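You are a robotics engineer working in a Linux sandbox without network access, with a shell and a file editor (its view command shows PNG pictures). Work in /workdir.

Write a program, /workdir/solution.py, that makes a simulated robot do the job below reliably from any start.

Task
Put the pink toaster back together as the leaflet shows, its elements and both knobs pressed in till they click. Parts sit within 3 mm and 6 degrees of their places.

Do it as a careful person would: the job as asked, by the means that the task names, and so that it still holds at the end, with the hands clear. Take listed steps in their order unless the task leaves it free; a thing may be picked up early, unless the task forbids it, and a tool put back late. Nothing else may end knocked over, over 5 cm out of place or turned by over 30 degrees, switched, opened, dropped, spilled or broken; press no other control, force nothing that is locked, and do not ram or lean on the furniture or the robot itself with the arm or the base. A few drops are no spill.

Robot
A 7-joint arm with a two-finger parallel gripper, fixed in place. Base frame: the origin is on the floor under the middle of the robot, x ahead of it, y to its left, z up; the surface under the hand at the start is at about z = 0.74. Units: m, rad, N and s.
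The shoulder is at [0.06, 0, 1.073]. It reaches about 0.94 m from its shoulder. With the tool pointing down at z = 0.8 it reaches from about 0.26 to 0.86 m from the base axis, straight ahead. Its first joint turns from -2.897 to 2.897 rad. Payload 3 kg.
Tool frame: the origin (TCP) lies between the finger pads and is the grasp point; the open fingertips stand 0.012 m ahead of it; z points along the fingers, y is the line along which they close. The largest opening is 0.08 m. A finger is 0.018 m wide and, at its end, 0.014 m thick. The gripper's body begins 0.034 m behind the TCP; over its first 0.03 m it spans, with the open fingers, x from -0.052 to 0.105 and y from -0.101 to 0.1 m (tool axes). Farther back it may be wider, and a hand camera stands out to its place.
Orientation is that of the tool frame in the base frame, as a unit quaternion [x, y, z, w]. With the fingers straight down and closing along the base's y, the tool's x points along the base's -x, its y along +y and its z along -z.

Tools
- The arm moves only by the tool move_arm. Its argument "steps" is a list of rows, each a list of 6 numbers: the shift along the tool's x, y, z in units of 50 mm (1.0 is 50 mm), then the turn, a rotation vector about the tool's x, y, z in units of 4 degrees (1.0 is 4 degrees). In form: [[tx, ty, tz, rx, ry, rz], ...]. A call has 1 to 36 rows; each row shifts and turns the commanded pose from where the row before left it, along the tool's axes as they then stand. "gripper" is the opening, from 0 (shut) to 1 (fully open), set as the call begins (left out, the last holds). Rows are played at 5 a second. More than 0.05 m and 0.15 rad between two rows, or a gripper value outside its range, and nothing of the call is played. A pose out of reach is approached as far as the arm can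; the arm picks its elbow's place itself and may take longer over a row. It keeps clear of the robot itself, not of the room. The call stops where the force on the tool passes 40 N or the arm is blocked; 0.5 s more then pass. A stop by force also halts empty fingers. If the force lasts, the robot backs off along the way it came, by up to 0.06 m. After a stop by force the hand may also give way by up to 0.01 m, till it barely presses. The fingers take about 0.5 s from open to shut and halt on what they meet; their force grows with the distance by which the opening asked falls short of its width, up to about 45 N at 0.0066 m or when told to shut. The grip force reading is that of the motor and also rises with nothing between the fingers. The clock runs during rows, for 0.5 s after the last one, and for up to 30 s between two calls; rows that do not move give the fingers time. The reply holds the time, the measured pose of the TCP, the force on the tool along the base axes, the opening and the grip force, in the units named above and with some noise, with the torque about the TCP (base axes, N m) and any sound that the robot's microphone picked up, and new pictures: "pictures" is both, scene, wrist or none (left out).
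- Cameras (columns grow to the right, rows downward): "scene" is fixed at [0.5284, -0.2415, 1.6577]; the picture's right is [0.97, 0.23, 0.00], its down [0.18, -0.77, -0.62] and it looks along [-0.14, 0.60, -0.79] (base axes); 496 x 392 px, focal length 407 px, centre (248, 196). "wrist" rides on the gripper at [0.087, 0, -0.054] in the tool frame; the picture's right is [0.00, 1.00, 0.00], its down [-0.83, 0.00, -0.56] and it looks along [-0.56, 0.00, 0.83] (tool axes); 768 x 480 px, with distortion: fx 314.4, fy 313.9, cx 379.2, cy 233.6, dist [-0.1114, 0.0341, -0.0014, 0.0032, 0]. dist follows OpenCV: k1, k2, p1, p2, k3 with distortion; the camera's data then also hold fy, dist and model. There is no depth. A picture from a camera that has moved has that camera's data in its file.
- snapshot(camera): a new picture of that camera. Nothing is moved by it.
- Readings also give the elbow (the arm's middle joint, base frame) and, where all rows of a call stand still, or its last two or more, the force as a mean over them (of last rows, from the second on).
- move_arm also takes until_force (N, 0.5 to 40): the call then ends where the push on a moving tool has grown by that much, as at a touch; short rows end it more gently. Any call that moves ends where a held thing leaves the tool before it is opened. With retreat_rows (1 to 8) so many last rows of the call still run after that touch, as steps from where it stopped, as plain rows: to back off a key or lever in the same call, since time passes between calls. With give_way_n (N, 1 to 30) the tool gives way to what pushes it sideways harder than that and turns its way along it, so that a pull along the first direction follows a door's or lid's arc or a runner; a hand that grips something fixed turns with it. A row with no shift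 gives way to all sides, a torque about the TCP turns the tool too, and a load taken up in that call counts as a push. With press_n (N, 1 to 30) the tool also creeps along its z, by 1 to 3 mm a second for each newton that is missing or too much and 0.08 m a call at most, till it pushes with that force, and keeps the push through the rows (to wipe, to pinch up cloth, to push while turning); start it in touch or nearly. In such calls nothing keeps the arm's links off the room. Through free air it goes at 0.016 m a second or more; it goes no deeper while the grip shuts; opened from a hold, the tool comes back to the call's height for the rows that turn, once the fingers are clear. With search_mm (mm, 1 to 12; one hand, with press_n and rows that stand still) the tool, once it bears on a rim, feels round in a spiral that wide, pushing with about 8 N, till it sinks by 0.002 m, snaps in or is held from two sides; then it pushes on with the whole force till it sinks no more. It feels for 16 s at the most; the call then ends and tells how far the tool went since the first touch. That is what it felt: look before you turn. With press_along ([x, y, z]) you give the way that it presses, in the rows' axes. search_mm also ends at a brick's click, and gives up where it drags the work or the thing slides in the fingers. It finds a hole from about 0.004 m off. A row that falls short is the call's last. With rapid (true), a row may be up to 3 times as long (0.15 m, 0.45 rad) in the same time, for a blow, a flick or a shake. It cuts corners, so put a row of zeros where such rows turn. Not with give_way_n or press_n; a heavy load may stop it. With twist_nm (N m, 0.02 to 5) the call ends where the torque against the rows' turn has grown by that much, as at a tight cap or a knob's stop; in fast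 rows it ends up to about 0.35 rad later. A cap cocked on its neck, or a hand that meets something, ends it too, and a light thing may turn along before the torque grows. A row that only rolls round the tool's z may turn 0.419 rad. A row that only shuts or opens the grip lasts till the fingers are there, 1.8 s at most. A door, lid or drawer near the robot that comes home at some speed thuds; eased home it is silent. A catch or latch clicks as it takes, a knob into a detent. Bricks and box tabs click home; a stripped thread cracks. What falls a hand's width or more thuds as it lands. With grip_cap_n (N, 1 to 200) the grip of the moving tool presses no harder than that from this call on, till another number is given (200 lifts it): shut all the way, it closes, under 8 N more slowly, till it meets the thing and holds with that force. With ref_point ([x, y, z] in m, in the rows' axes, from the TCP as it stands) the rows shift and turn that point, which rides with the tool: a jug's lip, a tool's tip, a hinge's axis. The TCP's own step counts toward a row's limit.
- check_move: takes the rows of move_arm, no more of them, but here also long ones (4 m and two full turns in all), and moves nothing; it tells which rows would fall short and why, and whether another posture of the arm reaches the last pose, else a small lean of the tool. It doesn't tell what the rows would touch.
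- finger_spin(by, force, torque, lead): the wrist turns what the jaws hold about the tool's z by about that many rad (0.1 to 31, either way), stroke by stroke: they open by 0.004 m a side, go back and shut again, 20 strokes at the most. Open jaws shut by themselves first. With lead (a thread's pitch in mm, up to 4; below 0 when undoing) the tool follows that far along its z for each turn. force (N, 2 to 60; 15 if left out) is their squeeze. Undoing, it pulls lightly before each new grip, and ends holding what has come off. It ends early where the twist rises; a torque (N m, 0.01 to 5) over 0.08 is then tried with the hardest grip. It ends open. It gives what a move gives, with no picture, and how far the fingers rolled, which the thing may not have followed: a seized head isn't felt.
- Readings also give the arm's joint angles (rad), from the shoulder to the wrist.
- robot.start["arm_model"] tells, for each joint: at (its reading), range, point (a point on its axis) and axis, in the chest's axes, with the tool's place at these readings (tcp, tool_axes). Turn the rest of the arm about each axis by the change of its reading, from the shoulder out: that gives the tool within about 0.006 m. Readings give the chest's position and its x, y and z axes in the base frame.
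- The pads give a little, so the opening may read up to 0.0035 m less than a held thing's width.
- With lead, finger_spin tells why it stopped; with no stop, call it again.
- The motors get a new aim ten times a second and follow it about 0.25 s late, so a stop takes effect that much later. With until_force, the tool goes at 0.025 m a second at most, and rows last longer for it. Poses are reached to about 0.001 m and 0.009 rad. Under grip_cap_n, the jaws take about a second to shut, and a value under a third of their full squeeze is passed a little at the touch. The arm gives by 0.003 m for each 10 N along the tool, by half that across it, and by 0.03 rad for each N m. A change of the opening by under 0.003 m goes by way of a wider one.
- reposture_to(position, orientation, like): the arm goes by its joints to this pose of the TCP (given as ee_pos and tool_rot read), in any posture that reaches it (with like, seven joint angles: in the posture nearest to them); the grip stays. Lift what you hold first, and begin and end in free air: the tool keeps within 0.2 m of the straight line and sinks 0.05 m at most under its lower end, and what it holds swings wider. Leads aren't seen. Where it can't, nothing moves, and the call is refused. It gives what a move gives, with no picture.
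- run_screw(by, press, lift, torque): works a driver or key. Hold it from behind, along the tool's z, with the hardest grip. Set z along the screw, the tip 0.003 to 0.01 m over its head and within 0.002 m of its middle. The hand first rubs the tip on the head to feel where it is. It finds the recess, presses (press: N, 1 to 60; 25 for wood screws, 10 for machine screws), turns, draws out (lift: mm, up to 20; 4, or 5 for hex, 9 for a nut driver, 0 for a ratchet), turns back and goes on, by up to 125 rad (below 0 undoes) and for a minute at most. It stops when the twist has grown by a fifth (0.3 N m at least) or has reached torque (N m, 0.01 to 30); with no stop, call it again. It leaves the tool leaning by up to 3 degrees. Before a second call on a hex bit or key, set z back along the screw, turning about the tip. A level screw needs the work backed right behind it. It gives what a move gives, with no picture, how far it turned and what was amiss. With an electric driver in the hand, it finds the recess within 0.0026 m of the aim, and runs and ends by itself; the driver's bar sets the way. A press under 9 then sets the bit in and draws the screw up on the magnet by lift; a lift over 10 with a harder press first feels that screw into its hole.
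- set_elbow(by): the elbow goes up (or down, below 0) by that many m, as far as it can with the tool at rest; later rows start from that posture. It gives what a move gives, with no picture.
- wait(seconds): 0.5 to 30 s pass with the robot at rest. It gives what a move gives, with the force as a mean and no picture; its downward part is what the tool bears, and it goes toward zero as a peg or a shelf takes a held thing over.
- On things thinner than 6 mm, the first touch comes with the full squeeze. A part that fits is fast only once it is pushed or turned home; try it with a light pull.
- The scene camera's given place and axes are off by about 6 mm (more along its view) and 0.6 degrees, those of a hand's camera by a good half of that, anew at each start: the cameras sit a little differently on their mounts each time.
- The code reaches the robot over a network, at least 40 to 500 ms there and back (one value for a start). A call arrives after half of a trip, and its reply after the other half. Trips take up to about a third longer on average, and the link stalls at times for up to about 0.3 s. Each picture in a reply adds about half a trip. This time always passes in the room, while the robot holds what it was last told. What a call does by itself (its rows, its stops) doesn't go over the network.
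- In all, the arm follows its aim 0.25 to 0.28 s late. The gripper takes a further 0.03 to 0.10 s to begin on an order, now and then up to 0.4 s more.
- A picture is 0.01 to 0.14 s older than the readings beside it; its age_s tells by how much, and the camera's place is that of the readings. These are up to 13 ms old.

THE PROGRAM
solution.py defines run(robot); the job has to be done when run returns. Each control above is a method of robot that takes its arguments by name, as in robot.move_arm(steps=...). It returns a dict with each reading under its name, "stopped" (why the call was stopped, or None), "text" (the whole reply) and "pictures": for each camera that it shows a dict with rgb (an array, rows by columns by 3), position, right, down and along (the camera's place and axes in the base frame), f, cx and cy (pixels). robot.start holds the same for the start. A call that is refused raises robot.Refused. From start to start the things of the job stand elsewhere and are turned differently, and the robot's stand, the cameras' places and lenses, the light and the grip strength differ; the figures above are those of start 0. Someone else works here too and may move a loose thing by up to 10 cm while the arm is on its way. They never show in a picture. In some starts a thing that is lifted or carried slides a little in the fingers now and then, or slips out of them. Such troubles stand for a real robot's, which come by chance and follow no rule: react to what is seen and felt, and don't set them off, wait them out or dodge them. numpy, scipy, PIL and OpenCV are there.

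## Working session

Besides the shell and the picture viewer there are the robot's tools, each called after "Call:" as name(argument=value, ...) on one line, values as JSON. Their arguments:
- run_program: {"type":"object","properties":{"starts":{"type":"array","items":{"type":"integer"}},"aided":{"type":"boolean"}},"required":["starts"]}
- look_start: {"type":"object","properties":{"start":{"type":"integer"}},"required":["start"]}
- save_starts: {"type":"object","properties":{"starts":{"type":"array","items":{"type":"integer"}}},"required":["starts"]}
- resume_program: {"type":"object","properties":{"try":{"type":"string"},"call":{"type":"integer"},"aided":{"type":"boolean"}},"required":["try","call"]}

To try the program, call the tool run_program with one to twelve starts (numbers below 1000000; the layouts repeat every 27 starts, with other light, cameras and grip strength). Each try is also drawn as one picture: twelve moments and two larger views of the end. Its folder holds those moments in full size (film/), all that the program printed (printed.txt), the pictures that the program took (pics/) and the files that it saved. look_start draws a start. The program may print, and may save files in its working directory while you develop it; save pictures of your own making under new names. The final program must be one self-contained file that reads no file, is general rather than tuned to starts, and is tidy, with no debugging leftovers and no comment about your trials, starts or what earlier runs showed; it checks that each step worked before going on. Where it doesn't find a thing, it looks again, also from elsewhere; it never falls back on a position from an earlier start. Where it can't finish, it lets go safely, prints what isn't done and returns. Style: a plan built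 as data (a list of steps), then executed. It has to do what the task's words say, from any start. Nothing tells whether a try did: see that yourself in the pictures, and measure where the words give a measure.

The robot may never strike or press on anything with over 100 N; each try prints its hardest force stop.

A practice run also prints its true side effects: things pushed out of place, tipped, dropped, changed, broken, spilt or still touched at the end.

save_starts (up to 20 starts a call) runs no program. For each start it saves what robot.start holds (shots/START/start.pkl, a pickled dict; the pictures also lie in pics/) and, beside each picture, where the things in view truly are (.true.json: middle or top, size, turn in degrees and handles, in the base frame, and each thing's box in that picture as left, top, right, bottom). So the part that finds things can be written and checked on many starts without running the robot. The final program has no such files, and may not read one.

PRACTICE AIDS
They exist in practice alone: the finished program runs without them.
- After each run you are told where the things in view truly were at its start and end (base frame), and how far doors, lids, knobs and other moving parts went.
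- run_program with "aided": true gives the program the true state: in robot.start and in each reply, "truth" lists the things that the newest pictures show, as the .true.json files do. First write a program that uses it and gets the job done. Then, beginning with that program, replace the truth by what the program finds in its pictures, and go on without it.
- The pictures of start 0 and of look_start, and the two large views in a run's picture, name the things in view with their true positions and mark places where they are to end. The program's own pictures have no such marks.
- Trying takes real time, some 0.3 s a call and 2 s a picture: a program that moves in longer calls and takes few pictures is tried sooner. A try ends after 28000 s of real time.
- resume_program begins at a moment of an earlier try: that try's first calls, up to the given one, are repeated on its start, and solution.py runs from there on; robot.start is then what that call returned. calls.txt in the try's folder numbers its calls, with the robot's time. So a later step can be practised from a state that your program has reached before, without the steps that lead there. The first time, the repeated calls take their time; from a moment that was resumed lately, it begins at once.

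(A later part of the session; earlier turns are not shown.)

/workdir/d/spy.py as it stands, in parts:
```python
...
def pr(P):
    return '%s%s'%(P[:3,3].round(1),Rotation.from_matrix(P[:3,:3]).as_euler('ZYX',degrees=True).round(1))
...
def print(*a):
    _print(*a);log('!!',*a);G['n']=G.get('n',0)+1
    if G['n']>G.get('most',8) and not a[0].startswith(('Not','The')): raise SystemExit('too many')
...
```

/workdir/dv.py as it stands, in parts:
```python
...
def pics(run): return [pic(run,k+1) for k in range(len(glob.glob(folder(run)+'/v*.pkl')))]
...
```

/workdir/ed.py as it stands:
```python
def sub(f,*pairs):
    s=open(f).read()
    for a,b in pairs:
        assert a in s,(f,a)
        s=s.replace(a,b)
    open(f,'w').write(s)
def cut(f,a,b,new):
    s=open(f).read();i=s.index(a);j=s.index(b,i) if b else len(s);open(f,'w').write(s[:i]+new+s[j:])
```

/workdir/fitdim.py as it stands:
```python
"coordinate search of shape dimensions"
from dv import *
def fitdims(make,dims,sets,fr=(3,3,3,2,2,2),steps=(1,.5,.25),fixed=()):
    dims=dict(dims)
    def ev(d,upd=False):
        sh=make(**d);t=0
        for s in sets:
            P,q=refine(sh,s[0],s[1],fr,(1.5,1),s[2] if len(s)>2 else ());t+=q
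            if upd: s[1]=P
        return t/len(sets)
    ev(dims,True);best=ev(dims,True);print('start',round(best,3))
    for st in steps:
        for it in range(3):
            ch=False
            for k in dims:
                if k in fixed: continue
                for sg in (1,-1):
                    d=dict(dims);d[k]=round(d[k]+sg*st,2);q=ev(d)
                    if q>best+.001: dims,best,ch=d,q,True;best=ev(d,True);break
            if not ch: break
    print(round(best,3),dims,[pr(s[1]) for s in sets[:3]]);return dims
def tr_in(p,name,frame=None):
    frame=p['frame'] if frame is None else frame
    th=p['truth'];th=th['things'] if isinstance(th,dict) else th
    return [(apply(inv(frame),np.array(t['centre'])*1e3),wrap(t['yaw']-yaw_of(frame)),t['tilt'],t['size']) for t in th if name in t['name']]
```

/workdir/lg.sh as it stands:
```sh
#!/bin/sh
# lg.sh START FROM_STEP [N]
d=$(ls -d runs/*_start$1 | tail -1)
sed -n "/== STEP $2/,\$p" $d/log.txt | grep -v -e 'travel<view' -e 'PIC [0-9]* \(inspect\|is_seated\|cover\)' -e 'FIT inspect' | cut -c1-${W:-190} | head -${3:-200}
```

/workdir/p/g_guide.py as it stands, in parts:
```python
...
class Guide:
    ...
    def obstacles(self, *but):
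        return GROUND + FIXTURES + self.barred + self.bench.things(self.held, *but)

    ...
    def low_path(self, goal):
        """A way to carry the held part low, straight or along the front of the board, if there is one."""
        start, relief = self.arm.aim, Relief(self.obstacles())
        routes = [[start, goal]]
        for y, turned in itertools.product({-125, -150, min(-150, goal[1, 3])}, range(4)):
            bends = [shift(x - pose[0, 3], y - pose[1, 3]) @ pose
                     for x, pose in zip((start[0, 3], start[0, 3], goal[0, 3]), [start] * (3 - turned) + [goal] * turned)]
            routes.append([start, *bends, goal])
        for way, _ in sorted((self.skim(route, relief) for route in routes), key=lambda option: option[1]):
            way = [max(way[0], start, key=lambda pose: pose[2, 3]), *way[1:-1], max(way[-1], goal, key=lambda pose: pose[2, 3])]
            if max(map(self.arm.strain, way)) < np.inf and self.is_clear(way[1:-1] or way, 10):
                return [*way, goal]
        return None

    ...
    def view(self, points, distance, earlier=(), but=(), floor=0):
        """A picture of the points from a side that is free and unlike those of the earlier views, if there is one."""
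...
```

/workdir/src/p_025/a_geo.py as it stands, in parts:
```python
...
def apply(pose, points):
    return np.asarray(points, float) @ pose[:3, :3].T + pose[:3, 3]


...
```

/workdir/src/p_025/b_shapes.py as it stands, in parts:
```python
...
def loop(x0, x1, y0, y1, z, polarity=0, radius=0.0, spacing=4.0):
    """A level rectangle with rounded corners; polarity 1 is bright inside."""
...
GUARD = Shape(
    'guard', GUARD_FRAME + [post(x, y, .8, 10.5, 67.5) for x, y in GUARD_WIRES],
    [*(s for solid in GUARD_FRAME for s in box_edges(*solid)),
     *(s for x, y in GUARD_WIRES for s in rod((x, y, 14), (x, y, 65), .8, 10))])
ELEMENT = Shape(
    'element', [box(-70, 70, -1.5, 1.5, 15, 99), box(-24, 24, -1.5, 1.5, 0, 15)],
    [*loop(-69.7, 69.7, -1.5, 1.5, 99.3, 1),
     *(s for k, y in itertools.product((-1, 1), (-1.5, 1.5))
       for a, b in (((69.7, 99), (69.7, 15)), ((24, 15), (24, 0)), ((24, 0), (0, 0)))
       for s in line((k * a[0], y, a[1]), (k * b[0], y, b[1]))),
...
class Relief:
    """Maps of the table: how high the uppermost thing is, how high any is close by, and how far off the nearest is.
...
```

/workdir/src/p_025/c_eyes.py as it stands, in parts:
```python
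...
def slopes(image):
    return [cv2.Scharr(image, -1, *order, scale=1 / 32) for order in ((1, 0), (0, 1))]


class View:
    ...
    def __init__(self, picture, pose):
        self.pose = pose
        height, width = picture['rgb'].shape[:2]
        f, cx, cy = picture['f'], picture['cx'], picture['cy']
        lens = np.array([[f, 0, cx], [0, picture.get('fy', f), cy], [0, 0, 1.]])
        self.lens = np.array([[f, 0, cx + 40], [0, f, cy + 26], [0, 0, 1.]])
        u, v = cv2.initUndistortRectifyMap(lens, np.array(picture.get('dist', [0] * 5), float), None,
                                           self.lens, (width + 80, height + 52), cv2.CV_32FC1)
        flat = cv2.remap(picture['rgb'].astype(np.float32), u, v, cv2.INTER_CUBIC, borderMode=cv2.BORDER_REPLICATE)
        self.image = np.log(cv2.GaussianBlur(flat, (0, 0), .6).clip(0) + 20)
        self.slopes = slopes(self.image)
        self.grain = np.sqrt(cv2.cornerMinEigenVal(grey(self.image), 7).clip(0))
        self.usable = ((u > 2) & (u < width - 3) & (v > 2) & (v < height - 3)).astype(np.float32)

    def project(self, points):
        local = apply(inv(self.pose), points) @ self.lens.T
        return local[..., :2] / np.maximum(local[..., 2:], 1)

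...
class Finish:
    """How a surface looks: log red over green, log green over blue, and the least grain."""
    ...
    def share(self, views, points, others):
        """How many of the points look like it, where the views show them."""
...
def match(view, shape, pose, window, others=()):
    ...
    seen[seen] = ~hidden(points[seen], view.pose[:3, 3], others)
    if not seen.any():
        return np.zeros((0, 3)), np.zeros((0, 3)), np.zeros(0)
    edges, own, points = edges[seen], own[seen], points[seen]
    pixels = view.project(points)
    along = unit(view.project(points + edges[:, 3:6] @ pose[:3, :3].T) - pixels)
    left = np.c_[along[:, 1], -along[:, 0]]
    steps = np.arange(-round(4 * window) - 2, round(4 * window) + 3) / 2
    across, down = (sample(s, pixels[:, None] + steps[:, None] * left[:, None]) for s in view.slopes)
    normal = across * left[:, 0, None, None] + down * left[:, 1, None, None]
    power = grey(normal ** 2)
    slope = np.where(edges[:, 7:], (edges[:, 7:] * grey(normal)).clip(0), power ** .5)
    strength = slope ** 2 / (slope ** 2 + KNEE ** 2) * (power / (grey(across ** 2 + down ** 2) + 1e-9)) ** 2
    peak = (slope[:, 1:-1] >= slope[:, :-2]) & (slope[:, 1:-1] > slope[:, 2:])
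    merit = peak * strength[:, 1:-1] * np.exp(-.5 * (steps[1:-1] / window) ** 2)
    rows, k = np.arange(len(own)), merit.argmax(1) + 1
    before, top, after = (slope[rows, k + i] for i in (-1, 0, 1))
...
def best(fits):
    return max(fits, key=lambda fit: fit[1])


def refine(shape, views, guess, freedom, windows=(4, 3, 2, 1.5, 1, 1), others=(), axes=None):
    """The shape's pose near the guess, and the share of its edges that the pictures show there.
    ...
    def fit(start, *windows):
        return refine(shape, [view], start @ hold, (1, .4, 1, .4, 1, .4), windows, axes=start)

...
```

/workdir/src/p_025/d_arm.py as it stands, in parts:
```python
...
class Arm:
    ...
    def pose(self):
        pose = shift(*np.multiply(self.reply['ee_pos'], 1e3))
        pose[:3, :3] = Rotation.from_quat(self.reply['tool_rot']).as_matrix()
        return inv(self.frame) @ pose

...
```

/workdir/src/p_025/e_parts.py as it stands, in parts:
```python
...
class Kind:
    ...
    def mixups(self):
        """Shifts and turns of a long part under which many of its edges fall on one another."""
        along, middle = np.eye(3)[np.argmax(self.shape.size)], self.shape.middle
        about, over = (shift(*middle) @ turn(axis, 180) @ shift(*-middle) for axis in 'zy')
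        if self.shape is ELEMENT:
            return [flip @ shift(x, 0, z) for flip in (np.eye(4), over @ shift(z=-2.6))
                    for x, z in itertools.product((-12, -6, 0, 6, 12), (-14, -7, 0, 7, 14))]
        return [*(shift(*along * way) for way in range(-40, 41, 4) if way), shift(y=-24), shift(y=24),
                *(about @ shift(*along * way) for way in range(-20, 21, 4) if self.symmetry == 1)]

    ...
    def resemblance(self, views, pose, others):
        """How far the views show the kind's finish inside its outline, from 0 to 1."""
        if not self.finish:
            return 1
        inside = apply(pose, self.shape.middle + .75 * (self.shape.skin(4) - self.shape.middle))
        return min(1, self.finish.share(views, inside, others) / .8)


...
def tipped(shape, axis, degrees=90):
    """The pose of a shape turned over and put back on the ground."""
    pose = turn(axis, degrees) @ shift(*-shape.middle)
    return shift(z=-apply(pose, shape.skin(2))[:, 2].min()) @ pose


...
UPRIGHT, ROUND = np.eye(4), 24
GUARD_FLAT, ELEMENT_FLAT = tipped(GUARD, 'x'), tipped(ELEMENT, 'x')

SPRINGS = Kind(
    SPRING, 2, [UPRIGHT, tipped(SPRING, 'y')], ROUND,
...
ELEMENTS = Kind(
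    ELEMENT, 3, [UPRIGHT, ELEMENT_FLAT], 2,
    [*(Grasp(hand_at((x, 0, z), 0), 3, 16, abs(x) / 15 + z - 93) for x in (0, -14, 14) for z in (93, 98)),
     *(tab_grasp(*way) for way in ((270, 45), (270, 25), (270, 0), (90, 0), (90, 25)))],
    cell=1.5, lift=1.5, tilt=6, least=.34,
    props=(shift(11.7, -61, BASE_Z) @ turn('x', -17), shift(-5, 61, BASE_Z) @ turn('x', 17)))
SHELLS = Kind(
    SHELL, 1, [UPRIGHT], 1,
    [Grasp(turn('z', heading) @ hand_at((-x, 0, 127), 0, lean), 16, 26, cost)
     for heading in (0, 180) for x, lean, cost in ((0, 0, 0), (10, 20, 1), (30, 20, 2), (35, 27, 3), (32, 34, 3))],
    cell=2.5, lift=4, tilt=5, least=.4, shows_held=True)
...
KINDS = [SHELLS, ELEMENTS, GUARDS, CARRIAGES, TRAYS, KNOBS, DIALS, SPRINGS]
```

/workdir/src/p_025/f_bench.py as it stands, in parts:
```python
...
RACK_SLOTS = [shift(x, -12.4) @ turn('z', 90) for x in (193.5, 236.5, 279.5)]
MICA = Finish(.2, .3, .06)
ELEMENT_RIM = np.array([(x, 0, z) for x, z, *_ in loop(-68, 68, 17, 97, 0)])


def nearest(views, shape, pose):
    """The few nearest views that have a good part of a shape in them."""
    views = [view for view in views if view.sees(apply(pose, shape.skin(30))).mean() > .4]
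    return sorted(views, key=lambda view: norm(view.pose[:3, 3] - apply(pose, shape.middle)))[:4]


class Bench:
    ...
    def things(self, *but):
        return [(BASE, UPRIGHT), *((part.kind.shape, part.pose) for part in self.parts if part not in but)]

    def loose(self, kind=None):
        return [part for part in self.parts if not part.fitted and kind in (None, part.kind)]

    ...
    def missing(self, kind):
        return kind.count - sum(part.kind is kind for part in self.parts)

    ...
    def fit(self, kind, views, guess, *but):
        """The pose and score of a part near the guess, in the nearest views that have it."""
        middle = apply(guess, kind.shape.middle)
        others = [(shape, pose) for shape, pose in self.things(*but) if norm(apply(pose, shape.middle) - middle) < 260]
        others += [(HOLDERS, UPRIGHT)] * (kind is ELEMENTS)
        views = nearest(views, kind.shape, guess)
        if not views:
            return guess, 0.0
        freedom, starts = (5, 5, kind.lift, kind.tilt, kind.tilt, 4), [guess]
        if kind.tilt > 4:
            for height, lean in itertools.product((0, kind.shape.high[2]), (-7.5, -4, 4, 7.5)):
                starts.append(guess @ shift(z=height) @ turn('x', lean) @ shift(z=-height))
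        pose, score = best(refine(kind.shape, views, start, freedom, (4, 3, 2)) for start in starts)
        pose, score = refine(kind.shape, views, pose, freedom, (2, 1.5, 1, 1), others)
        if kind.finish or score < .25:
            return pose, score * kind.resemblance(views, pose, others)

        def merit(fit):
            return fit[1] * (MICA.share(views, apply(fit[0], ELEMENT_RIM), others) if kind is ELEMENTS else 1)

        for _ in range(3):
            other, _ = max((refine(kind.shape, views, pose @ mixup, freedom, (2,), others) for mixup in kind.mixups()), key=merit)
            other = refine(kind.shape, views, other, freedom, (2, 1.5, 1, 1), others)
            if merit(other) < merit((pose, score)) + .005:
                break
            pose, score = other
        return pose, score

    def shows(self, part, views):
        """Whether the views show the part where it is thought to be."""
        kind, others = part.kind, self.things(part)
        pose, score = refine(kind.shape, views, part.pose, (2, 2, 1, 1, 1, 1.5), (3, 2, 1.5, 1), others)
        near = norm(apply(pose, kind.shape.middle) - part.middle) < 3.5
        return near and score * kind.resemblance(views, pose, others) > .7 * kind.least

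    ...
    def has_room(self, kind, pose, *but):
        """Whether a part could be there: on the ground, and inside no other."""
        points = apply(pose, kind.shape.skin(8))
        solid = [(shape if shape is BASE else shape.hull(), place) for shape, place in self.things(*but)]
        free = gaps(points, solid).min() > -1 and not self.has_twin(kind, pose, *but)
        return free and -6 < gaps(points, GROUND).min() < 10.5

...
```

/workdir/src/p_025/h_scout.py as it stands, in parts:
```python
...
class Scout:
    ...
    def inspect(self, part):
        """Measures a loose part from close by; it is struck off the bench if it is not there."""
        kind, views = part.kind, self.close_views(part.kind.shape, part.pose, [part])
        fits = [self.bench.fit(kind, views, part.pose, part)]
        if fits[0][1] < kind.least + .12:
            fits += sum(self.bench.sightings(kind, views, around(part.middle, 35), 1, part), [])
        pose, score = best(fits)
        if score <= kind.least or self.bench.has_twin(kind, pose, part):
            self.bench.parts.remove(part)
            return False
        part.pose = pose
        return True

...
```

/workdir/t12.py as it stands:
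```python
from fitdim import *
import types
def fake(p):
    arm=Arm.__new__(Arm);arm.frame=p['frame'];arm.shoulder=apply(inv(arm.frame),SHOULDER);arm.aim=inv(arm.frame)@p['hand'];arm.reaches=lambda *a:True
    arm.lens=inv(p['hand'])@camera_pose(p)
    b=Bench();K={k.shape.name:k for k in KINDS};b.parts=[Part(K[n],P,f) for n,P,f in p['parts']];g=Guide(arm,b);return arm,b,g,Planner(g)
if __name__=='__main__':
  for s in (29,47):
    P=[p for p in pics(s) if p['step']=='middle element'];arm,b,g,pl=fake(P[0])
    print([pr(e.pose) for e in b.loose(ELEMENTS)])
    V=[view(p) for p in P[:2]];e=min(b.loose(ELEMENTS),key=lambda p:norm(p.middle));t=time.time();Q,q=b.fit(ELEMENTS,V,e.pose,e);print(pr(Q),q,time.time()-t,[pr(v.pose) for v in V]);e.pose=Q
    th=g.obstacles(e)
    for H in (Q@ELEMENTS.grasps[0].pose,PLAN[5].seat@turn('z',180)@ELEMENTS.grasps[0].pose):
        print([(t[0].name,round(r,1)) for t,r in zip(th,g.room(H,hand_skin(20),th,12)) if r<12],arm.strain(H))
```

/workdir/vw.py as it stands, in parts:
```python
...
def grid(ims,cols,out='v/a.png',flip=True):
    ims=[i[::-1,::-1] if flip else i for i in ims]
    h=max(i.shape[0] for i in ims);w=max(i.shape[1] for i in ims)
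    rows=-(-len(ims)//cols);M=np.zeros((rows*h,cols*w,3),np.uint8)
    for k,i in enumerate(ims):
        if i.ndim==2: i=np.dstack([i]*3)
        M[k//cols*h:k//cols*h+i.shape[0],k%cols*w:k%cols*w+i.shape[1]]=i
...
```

```bash
cd /workdir && grep -e STEP -e DROP -e '!!' -e 'PLAN element' -e 'INSPECT.*element' -e 'NEWHOLD' runs/025_start486/log.txt | grep -v 'None$' | cut -c1-170 | sed -n '/middle element/,$p'; tail -3 runs/025_start486/log.txt | cut -c1-300
```

```text
== STEP middle element cpu 159 wall 1453
PLAN element seat 1 g2 [188 -26 92] h90 l-0 -> [26 0 123] h180 l0
INSPECT True element [189 -12 49] y90 t6 true+[-0.6 0.2 -0.4] y90 t6
PLAN element seat 1 g2 [184 -26 93] h90 l-0 -> [26 0 123] h180 l0
== STEP back element cpu 163 wall 1714
INSPECT True element [274 -12 49] y90 t8 true+[-0.1 0.7 0.2] y90 t8
PLAN element seat 1 g0 [268 -12 92] h90 l-0 -> [12 42 123] h180 l0
!! back element: the element does not go in
!! back element: the element slipped out of the fingers
DROP back element element [282 -12 78] y90 t1 true+[-40.8 1.2 -29.5] y90 t8 from [280. -12. -0.]
INSPECT True element [242 -12 48] y90 t7 true+[-1. 0.5 0.4] y90 t8
PLAN element seat 1 g0 [247 -12 92] h90 l0 -> [12 42 123] h180 l0
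== STEP front element cpu 176 wall 2326
INSPECT True element [366 -116 10] y34 t90 true+[-0.5 0.1 -1.1] y34 t91
PLAN element park 60 g10 [343 -81 27] h124 l25 -> [-340 97 19] h90 l25
!! front element: the element slipped out of the fingers
DROP front element element [366 -116 30] y34 t90 true+[-1.5 1.3 -21. ] y34 t91 from [338. -75. 10.]
INSPECT True element [365 -115 10] y-146 t90 true+[-1. 1. -1.2] y34 t91
PLAN element park 60 g10 [342 -81 27] h124 l25 -> [-340 97 19] h90 l25
INSPECT True element [-341 53 2] y-0 t90 true+[-1.9 0.6 -0.8] y0 t90
PLAN element park 60 g10 [-340 95 19] h90 l25 -> [-380 97 19] h90 l25
INSPECT True element [-382 57 -6] y-0 t93 true+[0.8 -5.6 6.8] y0 t90
PLAN element park 60 g10 [-382 98 13] h90 l28 -> [-340 97 19] h90 l25
INSPECT True element [-382 57 -6] y-0 t93 true+[0.7 -5.4 6.4] y0 t90
INSPECT True element [-338 50 2] y1 t90 true+[-1.3 -0.2 -0.8] y0 t90
PLAN element park 60 g10 [-339 91 19] h91 l25 -> [-380 97 19] h90 l25
INSPECT True element [-381 53 2] y-1 t90 true+[0.1 0.2 -0.9] y-1 t90
PLAN element park 60 g10 [-380 95 19] h89 l25 -> [-340 97 19] h90 l25
INSPECT True element [-339 53 2] y0 t90 true+[-2. 0.4 -0.8] y0 t90
PLAN element park 60 g10 [-339 95 19] h90 l25 -> [-380 97 19] h90 l25
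INSPECT True element [-382 52 2] y-0 t90 true+[-0.7 0.3 -1.1] y0 t90
PLAN element park 60 g10 [-382 94 19] h90 l25 -> [-340 97 19] h90 l25
!! front element: the element slipped out of the fingers
DROP front element element [-382 53 22] y-0 t90 true+[-0.5 -0.3 -20.8] y0 t90 from [-382. 102. 2.]
INSPECT True element [-382 52 2] y-0 t90 true+[-1.1 0.7 -1.3] y0 t90
PLAN element park 60 g10 [-382 94 19] h90 l25 -> [-340 97 19] h90 l25
!! front element: the element slipped out of the fingers
DROP front element element [-382 52 21] y0 t90 true+[-0.4 -0.4 -20.5] y0 t90 from [-382. 102. 2.]
883 PIC 200 cover
,**k) File "solution.py", line 716, in move self.reply = self.robot.move_arm(steps=rows[first:first + 36], **options) ~~~~~~~~~~~~~~~~~~~^^^^^^^^^^^^^^^^^^^^^^^^^^^^^^^^^^^^^^^^^ File "solution.py", line 1888, in call if _tm.time()-G['t']>G.get('wall',3300): raise SystemExit('wall') ^^^^^^^^^^^^^^^^
END cpu 302 wall 3302 MB 967
```

```bash
cd /workdir && dmesg 2>/dev/null | grep -i -e 'killed process' | tail -8 | cut -c1-160; W=170 ./lg.sh 486 'back element' 75 | grep -v -e 'travel<.*cover' -e '^PLAN.*None' | cut -c1-165
```

```text
== STEP back element cpu 163 wall 1714
INSPECT True element [274 -12 49] y90 t8 true+[-0.1 0.7 0.2] y90 t8
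PLAN element seat 1 g0 [268 -12 92] h90 l-0 -> [12 42 123] h180 l0
356 t787 travel<take [268.1 -11.3 137.2] h90 l-0 e[0.2 0.6 0.5] F[0 0 0] w15.7 q[0.3 0.4 0.2 2.1 -0.1 0.7 -0.2] b40
357 PIC 81 verify
SHOWS True 0.25 element [274 -12 49] y90 t8 true+[-0.1 0.7 0.2] y90 t8 d [0.2 0.3 0. ]
358 t789 take<insert [268.1 -11.3 137.3] h90 l-0 F[0 0 0] w15.7
359 t790 settle<take [267.9 -11.6 116.2] h90 l-0 e[0. 0.3 0.5] F[0 1 0] w15.7
360 t793 creep<take [267.6 -11.7 90.8] h90 l-0 e[-0.3 0.1 -1.1] F[0 1 1] w15.7
361 t795 take<insert [279.2 -12.6 91.4] h90 l-0 e[-0.7 -0.7 -1.2] F[0 0 0] w15.7
362 t796 grip<take [279.3 -11.9 91.7] h90 l-0 F[0 0 0] w2.6
363 t798 take<insert [279.9 -12.6 112.9] h90 l-0 e[0.3 -0.6 0.8] F[-1 0 0] w2.6
364 t803 travel<insert [11.7 39.9 213.8] h180 l-0 e[-0. -2.1 -0.3] F[0 0 0] w2.3 q[0.4 0.4 0.6 1.8 -0.3 1. -1.2] b53
365 PIC 82 _ch HELD element [12 40 171] y180 t0 true+[41.9 -0.2 -13.5] y179 t61
366 t805 settle<feed [11.9 40.7 213.6] h180 l-0 e[0.2 -1.3 -0.5] F[1 0 0] w2.3
367 t806 settle<feed [12.4 42.5 214.1] h180 l-0 e[0.8 0. 0.1] F[0 0 0] w2.3
368 t808 settle<feed [11.4 42.8 214. ] h180 l-0 e[0.1 0.7 -0. ] F[0 0 -1] w2.3
369 t809 settle<feed [11.4 41.7 215.1] h180 l-0 e[-0.2 0. 1.1] F[1 -1 -1] w2.3
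370 t813 creep<advance [11.3 41.2 145.9] h180 l-0 e[-0.3 -0.5 11.9] F[0 0 1] w2.3 stopped in row 16: TOUCH
371 t815 creep<advance [12.1 42.6 145.5] h180 l-0 e[0.5 0.9 11.5] F[-1 0 1] w2.3 stopped in row 3: TOUCH
372 t816 settle<feed [12.9 40.9 145.8] h180 l0 e[1.2 -1.1 0.3] F[1 0 1] w2.3
373 t817 settle<feed [12.3 42.2 146. ] h180 l0 e[0.7 -0.1 0.4] F[0 -1 0] w2.3
374 t819 creep<advance [12.3 42.5 145.5] h180 l0 e[0.5 0.2 29.7] F[0 0 1] w2.3 stopped in row 4: TOUCH
375 t821 creep<advance [10.9 41.6 145. ] h180 l-0 e[-0.8 -0.7 29.2] F[-1 1 1] w2.3 stopped in row 5: TOUCH
376 t838 feel_for_opening<press_in [9.5 42. 140.4] h182 l-1 F[-1 0 8] w2.6 [[-0.0006, 0.0004, -0.0039]]
377 t840 creep<advance [9.3 42. 140.5] h181 l-1 e[-0.3 -0. 24.4] F[0 0 3] w2.6 stopped in row 5: TOUCH
378 t842 creep<advance [9.7 41.6 140.9] h181 l-0 e[0.1 -0.4 24.8] F[0 0 1] w2.6 stopped in row 4: TOUCH
379 t859 feel_for_opening<press_in [9.6 41.5 140.3] h180 l-0 F[0 0 8] w2.6 [[0.0002, 0.0004, -0.0006]]
380 t862 creep<advance [9.2 43.2 139.3] h180 l-2 e[-0.4 1.7 23.2] F[0 0 2] w2.6 stopped in row 8: TOUCH
381 t864 creep<advance [7.8 43.5 139. ] h180 l-2 e[-1.8 2. 22.9] F[0 0 2] w2.6 stopped in row 7: TOUCH
382 t882 feel_for_opening<press_in [7.2 44.5 138. ] h178 l-2 F[0 0 8] w2.6 [[-0.0002, 0.0011, -0.001]]
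383 t885 creep<advance [4.6 46.5 136. ] h179 l-4 e[-2.6 2. 19.9] F[1 0 3] w2.6 stopped in row 13: TOUCH
384 t888 creep<advance [4.9 46.5 135.1] h178 l-4 e[-2.3 2. 19. ] F[1 1 4] w2.6 stopped in row 13: TOUCH
385 t891 insert<work_toward [4.5 47.6 213.9] h178 l-4 e[-0.4 1.1 -0.1] F[1 0 0] w2.6
386 t893 travel<insert [11.8 42.7 214.6] h180 l0 e[0.1 0.7 0.5] F[0 0 0] w2.6 q[0.4 0.4 0.6 1.8 -0.3 1. -1.2] b53
387 PIC 83 _ch HELD element [12 43 172] y180 t0 true+[46.8 0.3 -18.9] y179 t69
388 t895 settle<feed [11.7 42. 214.4] h180 l0 e[-0.1 -0. 0.3] F[-1 0 0] w2.6
389 t900 creep<advance [11.3 43. 139.9] h180 l-0 e[-0.4 1.1 5. ] F[0 0 1] w2.6 stopped in row 16: TOUCH
390 t901 creep<advance [10.7 42.2 139.4] h180 l-0 e[-1. 0.2 4.5] F[0 0 0] w2.6 stopped in row 2: TOUCH
391 t902 settle<feed [11.3 42.5 140.1] h180 l0 e[-0.4 0.5 0.7] F[0 0 2] w2.6
392 t904 settle<feed [11.9 41.8 140.1] h180 l0 e[-0.3 -0.2 0.7] F[-1 2 2] w2.6
393 t905 settle<feed [12.6 42.2 139.9] h180 l0 e[0.1 -0.3 0.5] F[-1 0 3] w2.6
394 t907 creep<advance [12.9 42.6 139.7] h180 l0 e[0.4 0.1 24.1] F[0 0 2] w2.4 stopped in row 5: TOUCH
395 t909 creep<advance [13.4 42.3 139.7] h180 l-0 e[0.9 -0.1 24.1] F[0 0 2] w2.4 stopped in row 5: TOUCH
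396 t926 feel_for_opening<press_in [12.6 43.5 138.2] h181 l-1 F[0 0 8] w2.5 [[0.0003, 0.0009, -0.001]]
397 t928 creep<advance [12.6 44.5 138.6] h180 l-1 e[-0. 1. 22.5] F[0 0 3] w2.5 stopped in row 5: TOUCH
398 t930 creep<advance [12.2 44. 138.6] h181 l-0 e[-0.4 0.5 22.5] F[1 0 2] w2.5 stopped in row 4: TOUCH
399 t947 feel_for_opening<press_in [12.8 42.4 137.6] h180 l-0 F[0 0 8] w2.5 [[-0.0009, -0.0012, -0.0011]]
400 t950 creep<advance [11.5 44.1 136.1] h181 l-2 e[-1.3 1.7 20. ] F[0 0 4] w2.5 stopped in row 9: TOUCH
401 t952 creep<advance [10. 45.4 136.1] h181 l-2 e[-2.8 3. 20. ] F[0 -1 3] w2.5 stopped in row 7: TOUCH
402 t969 feel_for_opening<press_in [10.7 44.9 135.4] h183 l-2 F[0 0 8] w2.5 [[0.0, -0.0003, -0.0008]]
403 t973 creep<advance [7.6 47.3 132.2] h182 l-4 e[-3.1 2.4 16.1] F[1 1 3] w2.5 stopped in row 13: TOUCH
404 t977 creep<advance [8.9 48.4 131.5] h183 l-4 e[-1.8 3.5 15.4] F[1 -1 3] w2.5 stopped in row 12: TOUCH
405 t980 insert<work_toward [8.5 47.7 213.1] h183 l-4 e[-0.4 -0.7 -0.9] F[0 -1 0] w2.5
!! back element: the element does not go in
406 t984 travel<lower [282.2 -12.4 120.9] h90 l-0 e[2.4 -0.5 4.2] F[2 0 -1] w0.1 q[0.3 0.4 0.2 2.1 -0.1 0.7 -0.2] b39 stopped in row 19: the held thing left the tool
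!! back element: the element slipped out of the fingers
407 PIC 84 complete HELD element [282 -12 78] y90 t1 true+[-1.1 40.5 29.9] y90 t8
DROP back element element [282 -12 78] y90 t1 true+[-40.8 1.2 -29.5] y90 t8 from [280. -12. -0.]
408 t987 recover<complete [282.3 -12.6 171.3] h90 l-0 e[0.1 -0.2 0.4] F[0 1 0] w0.1
SURVEY shell [79 -155 66] | element [12 0 80] | guard [16 21 68] | guard [16 -21 68] | carriage [64 0 80] | tray [-332 -133 10] | knob [-181 105 1] | dial [-58 -188 
INSPECT True element [242 -12 48] y90 t7 true+[-1. 0.5 0.4] y90 t8
PLAN element seat 1 g0 [247 -12 92] h90 l0 -> [12 42 123] h180 l0
442 t1055 travel<take [246.4 -11. 136.8] h90 l-0 e[-0.6 0.8 0.2] F[0 0 0] w16.2 q[0.3 0.4 0.3 2.1 -0.2 0.7 -0.1] b40
443 PIC 95 verify
SHOWS True 0.26 element [242 -12 48] y90 t7 true+[-1. 0.5 0.4] y90 t8 d [-0.8 -0.2 -0. ]
444 t1057 take<insert [246.4 -10.8 136.9] h90 l-0 F[0 0 0] w16.2
445 t1058 settle<take [246.9 -12.1 115.4] h90 l-0 e[-0. -0.3 -0.2] F[0 0 0] w16.2
446 t1061 creep<take [246.3 -11.6 91.2] h90 l-0 e[-0.7 0.3 -0.3] F[0 0 0] w16.2
447 t1062 take<insert [235.5 -11.7 92.6] h90 l-0 e[-1.1 0.1 0.4] F[0 0 1] w16.2
448 t1064 grip<take [235.8 -11.7 92.7] h90 l-0 F[0 0 0] w2.7
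449 t1066 take<insert [237.7 -11.5 112.7] h90 l-0 e[1.6 0.3 0.2] F[0 0 -1] w2.7
450 t1070 travel<insert [8.8 43.5 214.4] h180 l0 e[-2.9 1.5 -1.1] F[0 0 -1] w2.7 q[0.4 0.5 0.7 1.8 -0.3 1. -1.2] b53
451 set_elbow t1072 [0.4 0.5 0.7 1.8 -0.3 1. -1.2] > [0.6 0.4 0.4 1.8 -0.2 0.9 -1.2] dp [-0.4 -0.4 0. ]
452 PIC 96 _ch HELD element [9 43 170] y180 t0 true+[-0.6 0.1 -0.4] y179 t0
```

```bash
cd /workdir && export OMP_NUM_THREADS=1; grep SURVEY runs/025_start486/log.txt | head -1 | cut -c1-330; cat > t39.py <<'E'
from t12 import *
ims=[]
p=pic(486,81);print([(n,pr(P)) for n,P,f in p['parts'] if n=='element'],[(t[0].round(),t[2]) for t in tr_in(p,'element')])
for s,k in ((486,81),(486,82),(486,96),(486,84)):
    p=pic(s,k);ims.append(cv2.resize(p['rgb'],None,fx=.65,fy=.65,interpolation=cv2.INTER_AREA))
grid(ims,2)
E
python t39.py; grep '^364\|^363' runs/025_start486/calls.txt | cut -c1-200
```

```text
SURVEY shell [-311 6 65] | element [277 -12 50] | element [190 -12 49] | guard [344 -12 39] | guard [496 -8 26] | carriage [316 -152 21] | tray [-332 -133 10] | knob [-181 105 1] | dial [-58 -188 9] | spring [-162 -79 15] | spring [-248 105 3]
[('element', '[280.7 -11.9  -0.4] rv[89.9  0.  -8.2]'), ('element', '[11.7  0.  30. ] rv[180.   0.   0.]')] [(array([11.,  0., 80.]), 0), (array([230., -11.,  49.]), 8), (array([274., -11.,  49.]), 8)]
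363 798.0 s move_arm
364 803.0 s move_arm
```

View /workdir/v/a.png

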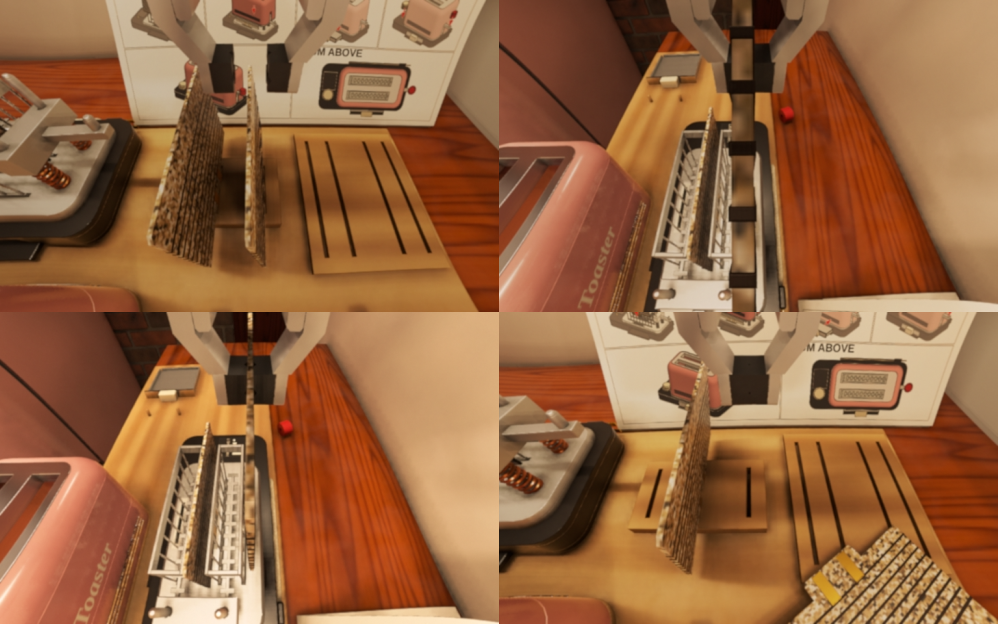

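```bash
cd /workdir && export OMP_NUM_THREADS=1; grep -n -e PIC -e SURVEY -e INSPECT -e 'FIT' runs/025_start486/log.txt | awk '/SURVEY/{exit} {printf "%s ", ($2=="PIC")? $3 substr($4,1,3) : $0}' | cut -c1-900; echo; cat > t42.py <<'E'
"element sightings in the survey: t42.py STARTS"
from t12 import *
cv2.setNumThreads(1);ims=[]
for s in map(int,sys.argv[1:]):
    P=[]
    for k in range(1,60):
        p=pic(s,k)
        if p['step'] or any(n=='element' for n,*_ in p['parts']): last=p;break
        if 'dist' in p: P.append(p)
    arm,b,g,pl=fake(last);b.parts=[q for q in b.parts if q.kind is SHELLS];V=[view(p,last['frame'],last['mount']) for p in P];out=[]
    for R in RACK_SLOTS:
        Q,q=b.fit(ELEMENTS,V,R);T=min((t[0]-apply(Q,ELEMENT.middle) for p in P for t in tr_in(p,'element',last['frame'])),key=norm);out.append('%.2f %s d%.1f r%d'%(q,Q[:3,3].round(),norm(T),b.has_room(ELEMENTS,Q)))
    print(s,len(V),' | '.join(out))
E
python t42.py 486 503 512 498 478 483 468 461 452 450 457
```

```text
1fin 2fin 3fin 4fin 5fin 6fin 7cov 8cov 9cov 10cov 11cov 12cov 13cov 14cov 15cov 16cov 17cov 18ins 19ins 41:FIT inspect 0.36 element [190 -12 49] y90 t3 true+[-0.3 0.9 0. ] y90 t3 d [-0.3 -0.5 -1.4] 42:INSPECT True element [190 -12 49] y90 t3 true+[-0.3 0.9 0.1] y90 t3 20ins 21ins 47:FIT inspect 0.32 element [234 -12 50] y90 t4 true+[-1.2 1.2 -1.1] y90 t3 d [-0.5 -0.7 -0.1] 48:INSPECT False element [234 -12 50] y90 t4 true+[-1.6 0.7 -1.1] y90 t3 22ins 23ins 53:FIT inspect 0.50 carriage [316 -152 21] y0 t1 true+[-1. 0.4 -0.2] y0 t0 d [-0.3 0.6 -0.3] 54:INSPECT True carriage [316 -152 21] y0 t1 true+[-1. 0.4 -0.2] y0 t0 24ins 25ins 59:FIT inspect 0.41 spring [-248 105 3] y-0 t0 true+[-0.9 0.7 -0.2] y155 t0 d [-0. 0.1 0.1] 60:INSPECT True spring [-248 105 3] y-0 t0 true+[-0.9 0.7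 -0.2] y155 t0 26cov 27cov 28cov 29cov 30cov 31cov 32cov 33cov 34cov 35cov 36cov 37cov 38cov 39cov 40ins 41ins 93

486 17 0.33 [194. -12.   1.] d1.6 r1 | 0.31 [237. -12.   1.] d2.1 r1 | 0.41 [280. -12.   0.] d1.5 r1
503 20 0.44 [194. -11.  -0.] d1.4 r1 | 0.39 [237. -12.  -0.] d1.9 r1 | 0.47 [280. -12.  -0.] d1.1 r1
512 17 0.38 [194. -12.  -0.] d0.6 r1 | 0.36 [237. -12.   0.] d0.2 r1 | 0.50 [280. -12.   0.] d0.3 r1
498 18 0.51 [194. -12.   0.] d0.8 r1 | 0.40 [237. -12.   0.] d0.8 r1 | 0.46 [280. -12.  -0.] d0.8 r1
478 19 0.44 [194. -12.  -0.] d0.3 r1 | 0.46 [237. -12.   0.] d1.1 r1 | 0.53 [280. -12.   0.] d0.5 r1
483 18 0.50 [194. -12.   0.] d1.0 r1 | 0.49 [237. -12.  -0.] d0.8 r1 | 0.58 [280. -12.   0.] d0.9 r1
468 13 0.45 [193. -12.   0.] d0.6 r1 | 0.42 [237. -12.   0.] d0.6 r1 | 0.46 [280. -12.   1.] d1.2 r1
461 15 0.38 [194. -12.  -0.] d0.4 r1 | 0.40 [237. -12.   0.] d0.4 r1 | 0.50 [280. -12.   0.] d0.6 r1
452 20 0.40 [194. -12.  -0.] d0.8 r1 | 0.42 [237. -12.  -0.] d0.8 r1 | 0.49 [280. -12.   0.] d0.6 r1
450 20 0.50 [194. -12.  -1.] d0.3 r1 | 0.47 [237. -12.  -0.] d0.8 r1 | 0.58 [280. -12.  -1.] d0.7 r1
457 18 0.42 [194. -12.   1.] d1.0 r1 | 0.31 [237. -12.   1.] d1.1 r1 | 0.42 [280. -12.   0.] d0.5 r1
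```

```bash
cd /workdir && export OMP_NUM_THREADS=1; cat > t43.py <<'E'
from t12 import *
cv2.setNumThreads(1)
for s in map(int,sys.argv[1:]):
    out=[];A=pics(s)
    for step in ('back element','front element'):
        P=[p for p in A if p['step']==step and p['tag']=='inspect'][:2]
        if len(P)<2: continue
        arm,b,g,pl=fake(P[0]);V=[view(p) for p in P]
        for R in RACK_SLOTS:
            me=[e for e in b.loose(ELEMENTS) if norm(e.pose[:3,3]-R[:3,3])<15];Q,q=b.fit(ELEMENTS,V,R,*me)
            out.append('%s%.2f/%.2f%s'%('*' if me else '',q,MICA.share(nearest(V,ELEMENT,Q),apply(Q,ELEMENT_RIM),b.things(*me)),'' if b.has_room(ELEMENTS,Q,*me) else 'x'))
    print(s,' '.join(out))
E
python t43.py 503 512 498 452 457 439 433 435
```

```text
503 0.08/0.16 *0.44/0.84 *0.39/0.72 0.06/0.09 0.06/0.31 *0.46/0.86
512 0.09/0.29 *0.47/0.89 *0.40/0.80 0.07/0.13 0.07/0.22 *0.47/0.91
498 0.08/0.35 *0.51/0.93 *0.47/0.90 0.07/0.14 0.08/0.31 *0.54/0.94
452 0.09/0.12 *0.49/0.91 *0.43/0.87 0.05/0.09 0.07/0.32 *0.49/0.93
457 0.06/0.13 *0.42/0.86 *0.40/0.80 0.08/0.10 0.07/0.24 *0.44/0.92
439 0.06/0.31 *0.46/0.89 *0.44/0.80 0.05/0.11 0.07/0.22 *0.48/0.90
433 0.08/0.32 *0.50/0.77 *0.42/0.71 0.06/0.08 0.11/0.26 *0.52/0.75
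435 0.10/0.31 *0.54/0.89 *0.49/0.84 0.08/0.14 0.09/0.32 *0.57/0.86
```

```bash
cd /workdir && export OMP_NUM_THREADS=1 && cat > e1.py <<'E'
from ed import *
cut('p/f_bench.py','        pose, score = refine(kind.shape, views, pose, freedom, (2, 1.5, 1, 1), others)\n        if kind.finish','    def shows','''
        def rated(start, *windows):
            found, edges = refine(kind.shape, views, start, freedom, windows, others)
            return found, edges * kind.resemblance(views, found, others)

        pose, score = rated(pose, 2, 1.5, 1, 1)
        for _ in range(3 if not kind.finish and score > .6 * kind.least else 0):
            other, _ = best(rated(pose @ mixup, 2) for mixup in kind.mixups())
            other, merit = rated(other, 2, 1.5, 1, 1)
            if merit < score + .005:
                break
            pose, score = other, merit
        return pose, score

''')
sub('p/f_bench.py',("MICA = Finish(.2, .3, .06)\nELEMENT_RIM = np.array([(x, 0, z) for x, z, *_ in loop(-68, 68, 17, 97, 0)])\n",""),
("        pose, score = best(refine(kind.shape, views, start, freedom, (4, 3, 2)) for start in starts)","        pose, _ = best(refine(kind.shape, views, start, freedom, (4, 3, 2)) for start in starts)"),
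("        return near and score * kind.resemblance(views, pose, others) > .7 * kind.least","        return near and score * (kind.resemblance(views, pose, others) if kind.finish else 1) > .7 * kind.least"))
sub('p/e_parts.py',("""        if not self.finish:
            return 1
""","""        if self.shape is ELEMENT:
            return MICA.share(views, apply(pose, ELEMENT_RIM), others) / .9
        if not self.finish:
            return 1
"""),("its outline, from 0 to 1.","its outline, from 0 to about 1."),
("GUARD_FLAT, ELEMENT_FLAT = tipped(GUARD, 'x'), tipped(ELEMENT, 'x')\n","GUARD_FLAT, ELEMENT_FLAT = tipped(GUARD, 'x'), tipped(ELEMENT, 'x')\nMICA, ELEMENT_RIM = Finish(.2, .3, .06), np.array([(x, 0, z) for x, z, *_ in loop(-68, 68, 17, 97, 0)])\n"),
("tilt=6, least=.34","tilt=6, least=.2"))
sub('p/h_scout.py',("if fits[0][1] < kind.least + .12:","if fits[0][1] < kind.least + .12 or kind is ELEMENTS:"))
sub('p/c_eyes.py',("        self.slopes = slopes(self.image)\n",""),
("    def project(self, points):","    @lru_cache(maxsize=8)\n    def slopes(self):\n        return slopes(self.image)\n\n    def project(self, points):"),("for s in view.slopes)","for s in view.slopes())"))
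sub('p/g_guide.py',("""        start, relief = self.arm.aim, Relief(self.obstacles())
""","""        if any(self.bench.missing(kind) for kind in KINDS if not kind.finish):
            return None
        start, relief = self.arm.aim, Relief(self.obstacles())
"""),("along the front of the board, if there is one.","along the front of the board, if one is known to be free."))
E
python e1.py; (python t42.py 486 503 512 457 461 > /tmp/a.txt 2>&1 & (python t35.py 468 43 10 90 -150 450 71 5 120 20 478 50 7 11 -22; python t36.py 452 457) > /tmp/b.txt 2>&1; wait; cat /tmp/a.txt /tmp/b.txt | cut -c1-120); grep -h 'SHOWS.*element' runs/025*/log.txt runs/024*/log.txt | awk '{printf "%s%s ", substr($2,1,1),$3}'
```

```text
486 17 0.28 [194. -12.   1.] d1.6 r1 | 0.24 [237. -12.   1.] d2.1 r1 | 0.35 [280. -12.   0.] d1.5 r1
503 20 0.38 [194. -11.  -0.] d1.4 r1 | 0.37 [237. -12.  -0.] d1.9 r1 | 0.47 [280. -12.  -0.] d1.1 r1
512 17 0.35 [194. -12.  -0.] d0.6 r1 | 0.35 [237. -12.   0.] d0.2 r1 | 0.49 [280. -12.   0.] d0.3 r1
457 18 0.41 [194. -12.   1.] d1.0 r1 | 0.29 [237. -12.   1.] d1.1 r1 | 0.40 [280. -12.   0.] d0.5 r1
461 15 0.38 [194. -12.  -0.] d0.4 r1 | 0.42 [237. -12.   0.] d0.4 r1 | 0.53 [280. -12.   0.] d0.6 r1
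468 43 true [ 132. -129.   17.] y91 t90 42.3s 0.49 [ 0.  0. -0.] t90 | 0.49 [ 0.  0. -0.] t90 | 0.49 [ 0.  0. -0.] t91 |
450 71 true [224.  27.  13.] y88 t90 20.5s 0.59 [-0.  1. -1.] t90 | 0.59 [-0.  1. -1.] t90
478 50 true [ 10. -23. 143.] y-180 t0 24.5s 0.46 [-0. -0. -1.] t0 | 0.46 [-0. -0. -1.] t0 | 0.46 [-0. -0. -1.] t0 | 0.46
452 middl 0.50 [194.3 -12.2  -0.2] rv[90.  -0.  -7.6] [ 0.4 -0.6  0.3] y90 t8 1.2s
452 back  0.49 [237.4 -12.   -0.2] rv[90.  -0.1 -7.5] [-0.3 -0.8  0.3] y90 t8 0.7s
452 front 0.36 [269.5 -10.1  -0.2] rv[89.7 -0.7 -1.1] [ 5.1 -1.5 -0.1] y90 t8 0.6s
457 middl 0.43 [194.2 -12.3   0.3] rv[90.  -0.1 -7.4] [-0.1 -0.4  0.2] y90 t8 0.8s
457 back  0.40 [236.8 -11.9  -0.3] rv[90.  -0.1 -7.3] [ 0.3 -1.5  0.7] y90 t8 0.9s
457 front 0.45 [280.  -11.9   0.2] rv[89.9 -0.4 -7.4] [ 0.3 -0.7  0.2] y90 t8 0.6s
T0.28 T0.25 T0.26 T0.38 T0.30 T0.32 T0.38 T0.26 F0.15 T0.25 T0.43 T0.42 T0.42 T0.42 T0.39 T0.43 T0.42 T0.43 T0.34 T0.32 T0.26 T0.31 T0.29 T0.27 T0.29 T0.31 T0.27 T0.40 T0.40 T0.35 T0.31 T0.35 T0.38 T0.37 T0.36 T0.36 T0.35 T0.42 T0.34 T0.34 T0.34 T0.30 T0.48 T0.40 T0.40 T0.37 T0.35 T0.31 T0.52 T0.39 T0.35 T0.27 T0.43 
```

```bash
cd /workdir && W=150 ./lg.sh 498 'crumb' 48 | grep -v -e 'travel<.*cover' -e '^PLAN.*None' -e 'settle<' | cut -c1-150; grep -e 'STEP' -e '!!' runs/025_start503/log.txt | tail -5
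```

```text
== STEP crumb tray cpu 272 wall 2387
INSPECT True knob [-79 -153 9] y-180 t0 true+[-0. -1.2 1.5] y5 t0
INSPECT True dial [160 -174 9] y90 t0 true+[0.2 -0.6 0.9] y163 t0
INSPECT True tray [-333 -132 9] y90 t0 true+[-0.4 -0.5 1.5] y90 t0
PLAN tray seat 1 g0 [-273 -132 16] h180 l0 -> [23 -118 26] h90 l0
662 t1298 travel<take [-272.7 -132.5 61.9] h180 l0 e[0.6 -0.4 1. ] F[0 0 0] w50.0 q[1.4 0.6 0.2 2. -0.2 0.6 -0.6] b32
663 PIC 129 verify
SHOWS True 0.50 tray [-333 -132 9] y90 t0 true+[-0.4 -0.5 1.5] y90 t0 d [0.2 -0.4 -0.2]
664 t1300 take<insert [-272.7 -132.5 62. ] h180 l0 F[0 0 0] w50.0
666 t1304 creep<take [-274. -131.6 17.3] h180 l0 e[-0.6 0.3 1.5] F[0 1 0] w50.0
667 t1306 grip<take [-274. -131.8 17.3] h180 l1 F[0 0 0] w35.8
668 t1308 take<insert [-273.5 -130.8 36.2] h180 l0 e[0.2 1. -0.4] F[0 1 0] w35.8
669 t1315 travel<insert [20.9 -203.5 24.6] h90 l0 e[-2.5 -2.2 -2.8] F[0 1 -1] w35.8 q[1.4 0.3 -0.1 2.8 0.3 0.1 0.2] b5
670 PIC 130 _ch HELD tray [21 -145 16] y0 t0 true+[-1.1 0.6 -2.6] y0 t1
673 t1319 creep<advance [24.6 -196.2 26.9] h90 l0 e[1. -0. -0.1] F[-1 -1 -1] w35.8
677 t1325 creep<advance [22.6 -186.4 29. ] h90 l0 e[-0.3 0.2 1.1] F[-1 0 -1] w35.8
678 t1327 creep<advance [22.7 -185.3 29. ] h90 l0 e[-0. -69.8 0.7] F[0 0 -1] w35.8 stopped in row 3: TOUCH
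679 t1328 creep<advance [22.4 -185.3 28.4] h90 l0 e[-0.3 -69.8 0.1] F[0 0 0] w35.8 stopped in row 2: TOUCH
680 t1330 insert<work_toward [22.2 -202.4 29.3] h90 l0 e[-0.3 -1. 0.9] F[0 0 -1] w35.8
681 t1332 travel<insert [24.4 -203.1 28.6] h90 l0 e[1. -1.7 1.2] F[0 0 -2] w35.8 q[1.4 0.2 -0.1 2.8 0.3 0.1 0.2] b6
682 PIC 131 _ch HELD tray [25 -144 20] y-0 t0 true+[-0.7 0.1 -2.5] y0 t1
684 t1335 creep<advance [23.2 -194.9 27.6] h90 l0 e[-0.3 1.1 -0. ] F[-1 0 -1] w35.8
688 t1341 creep<advance [22.7 -186.5 27.1] h90 l0 e[-0.5 0.3 -0.2] F[1 0 0] w35.8
689 t1342 creep<advance [23.6 -184.5 26.1] h90 l0 e[0.6 -68.9 -1.1] F[1 0 -2] w35.8 stopped in row 3: TOUCH
690 t1344 creep<advance [23.6 -184.6 26. ] h90 l0 e[0.5 -69. -1.2] F[0 0 -1] w35.8 stopped in row 2: TOUCH
691 t1345 insert<work_toward [23.3 -203. 27.5] h90 l0 e[-0.3 -1.6 1.5] F[0 0 -1] w35.8
!! crumb tray: the tray does not go in
692 t1351 travel<lower [-274.6 -133.5 42.7] h180 l0 e[-0.6 -1.5 0.4] F[0 0 -1] w35.8 q[1.7 0.6 -0. 2. 0.1 0.5 -0.8] b31
693 PIC 132 _ch HELD tray [-333 -134 34] y90 t0 true+[-1.3 0.5 -3.5] y90 t2
694 t1353 creep<lower [-273.9 -131.1 23.7] h180 l0 e[0.3 1.4 0.3] F[0 0 -1] w35.8
695 t1356 creep<lower [-273.9 -132.4 17.4] h180 l0 e[0.2 -0.3 3.9] F[0 -1 0] w35.8 stopped in row 7: TOUCH
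696 t1357 creep<lower [-273.8 -132.5 17.4] h180 l0 e[0.3 -0.4 3.9] F[-1 0 0] w35.8 stopped in row 3: TOUCH
697 t1359 let_go<put_back [-273.9 -132.4 17.4] h180 l0 e[-0.1 0.1 0. ] F[0 0 0] w35.8
698 t1360 grip<let_go [-274.5 -131.7 17.5] h180 l0 F[0 0 0] w45.0
699 t1362 let_go<put_back [-272.5 -131.6 58.1] h180 l0 e[1.5 0.6 0.7] F[0 0 -1] w45.0
702 PIC 133 follow_base
705 PIC 134 follow_base
INSPECT True knob [-79 -153 9] y-180 t0 true+[-0.1 -1.5 1.2] y5 t0
== STEP crumb tray cpu 176 wall 1619
== STEP lever knob cpu 179 wall 1730
!! lever knob: the knob is not where it was
== STEP dial cpu 184 wall 1862
!! The toaster is together.
```

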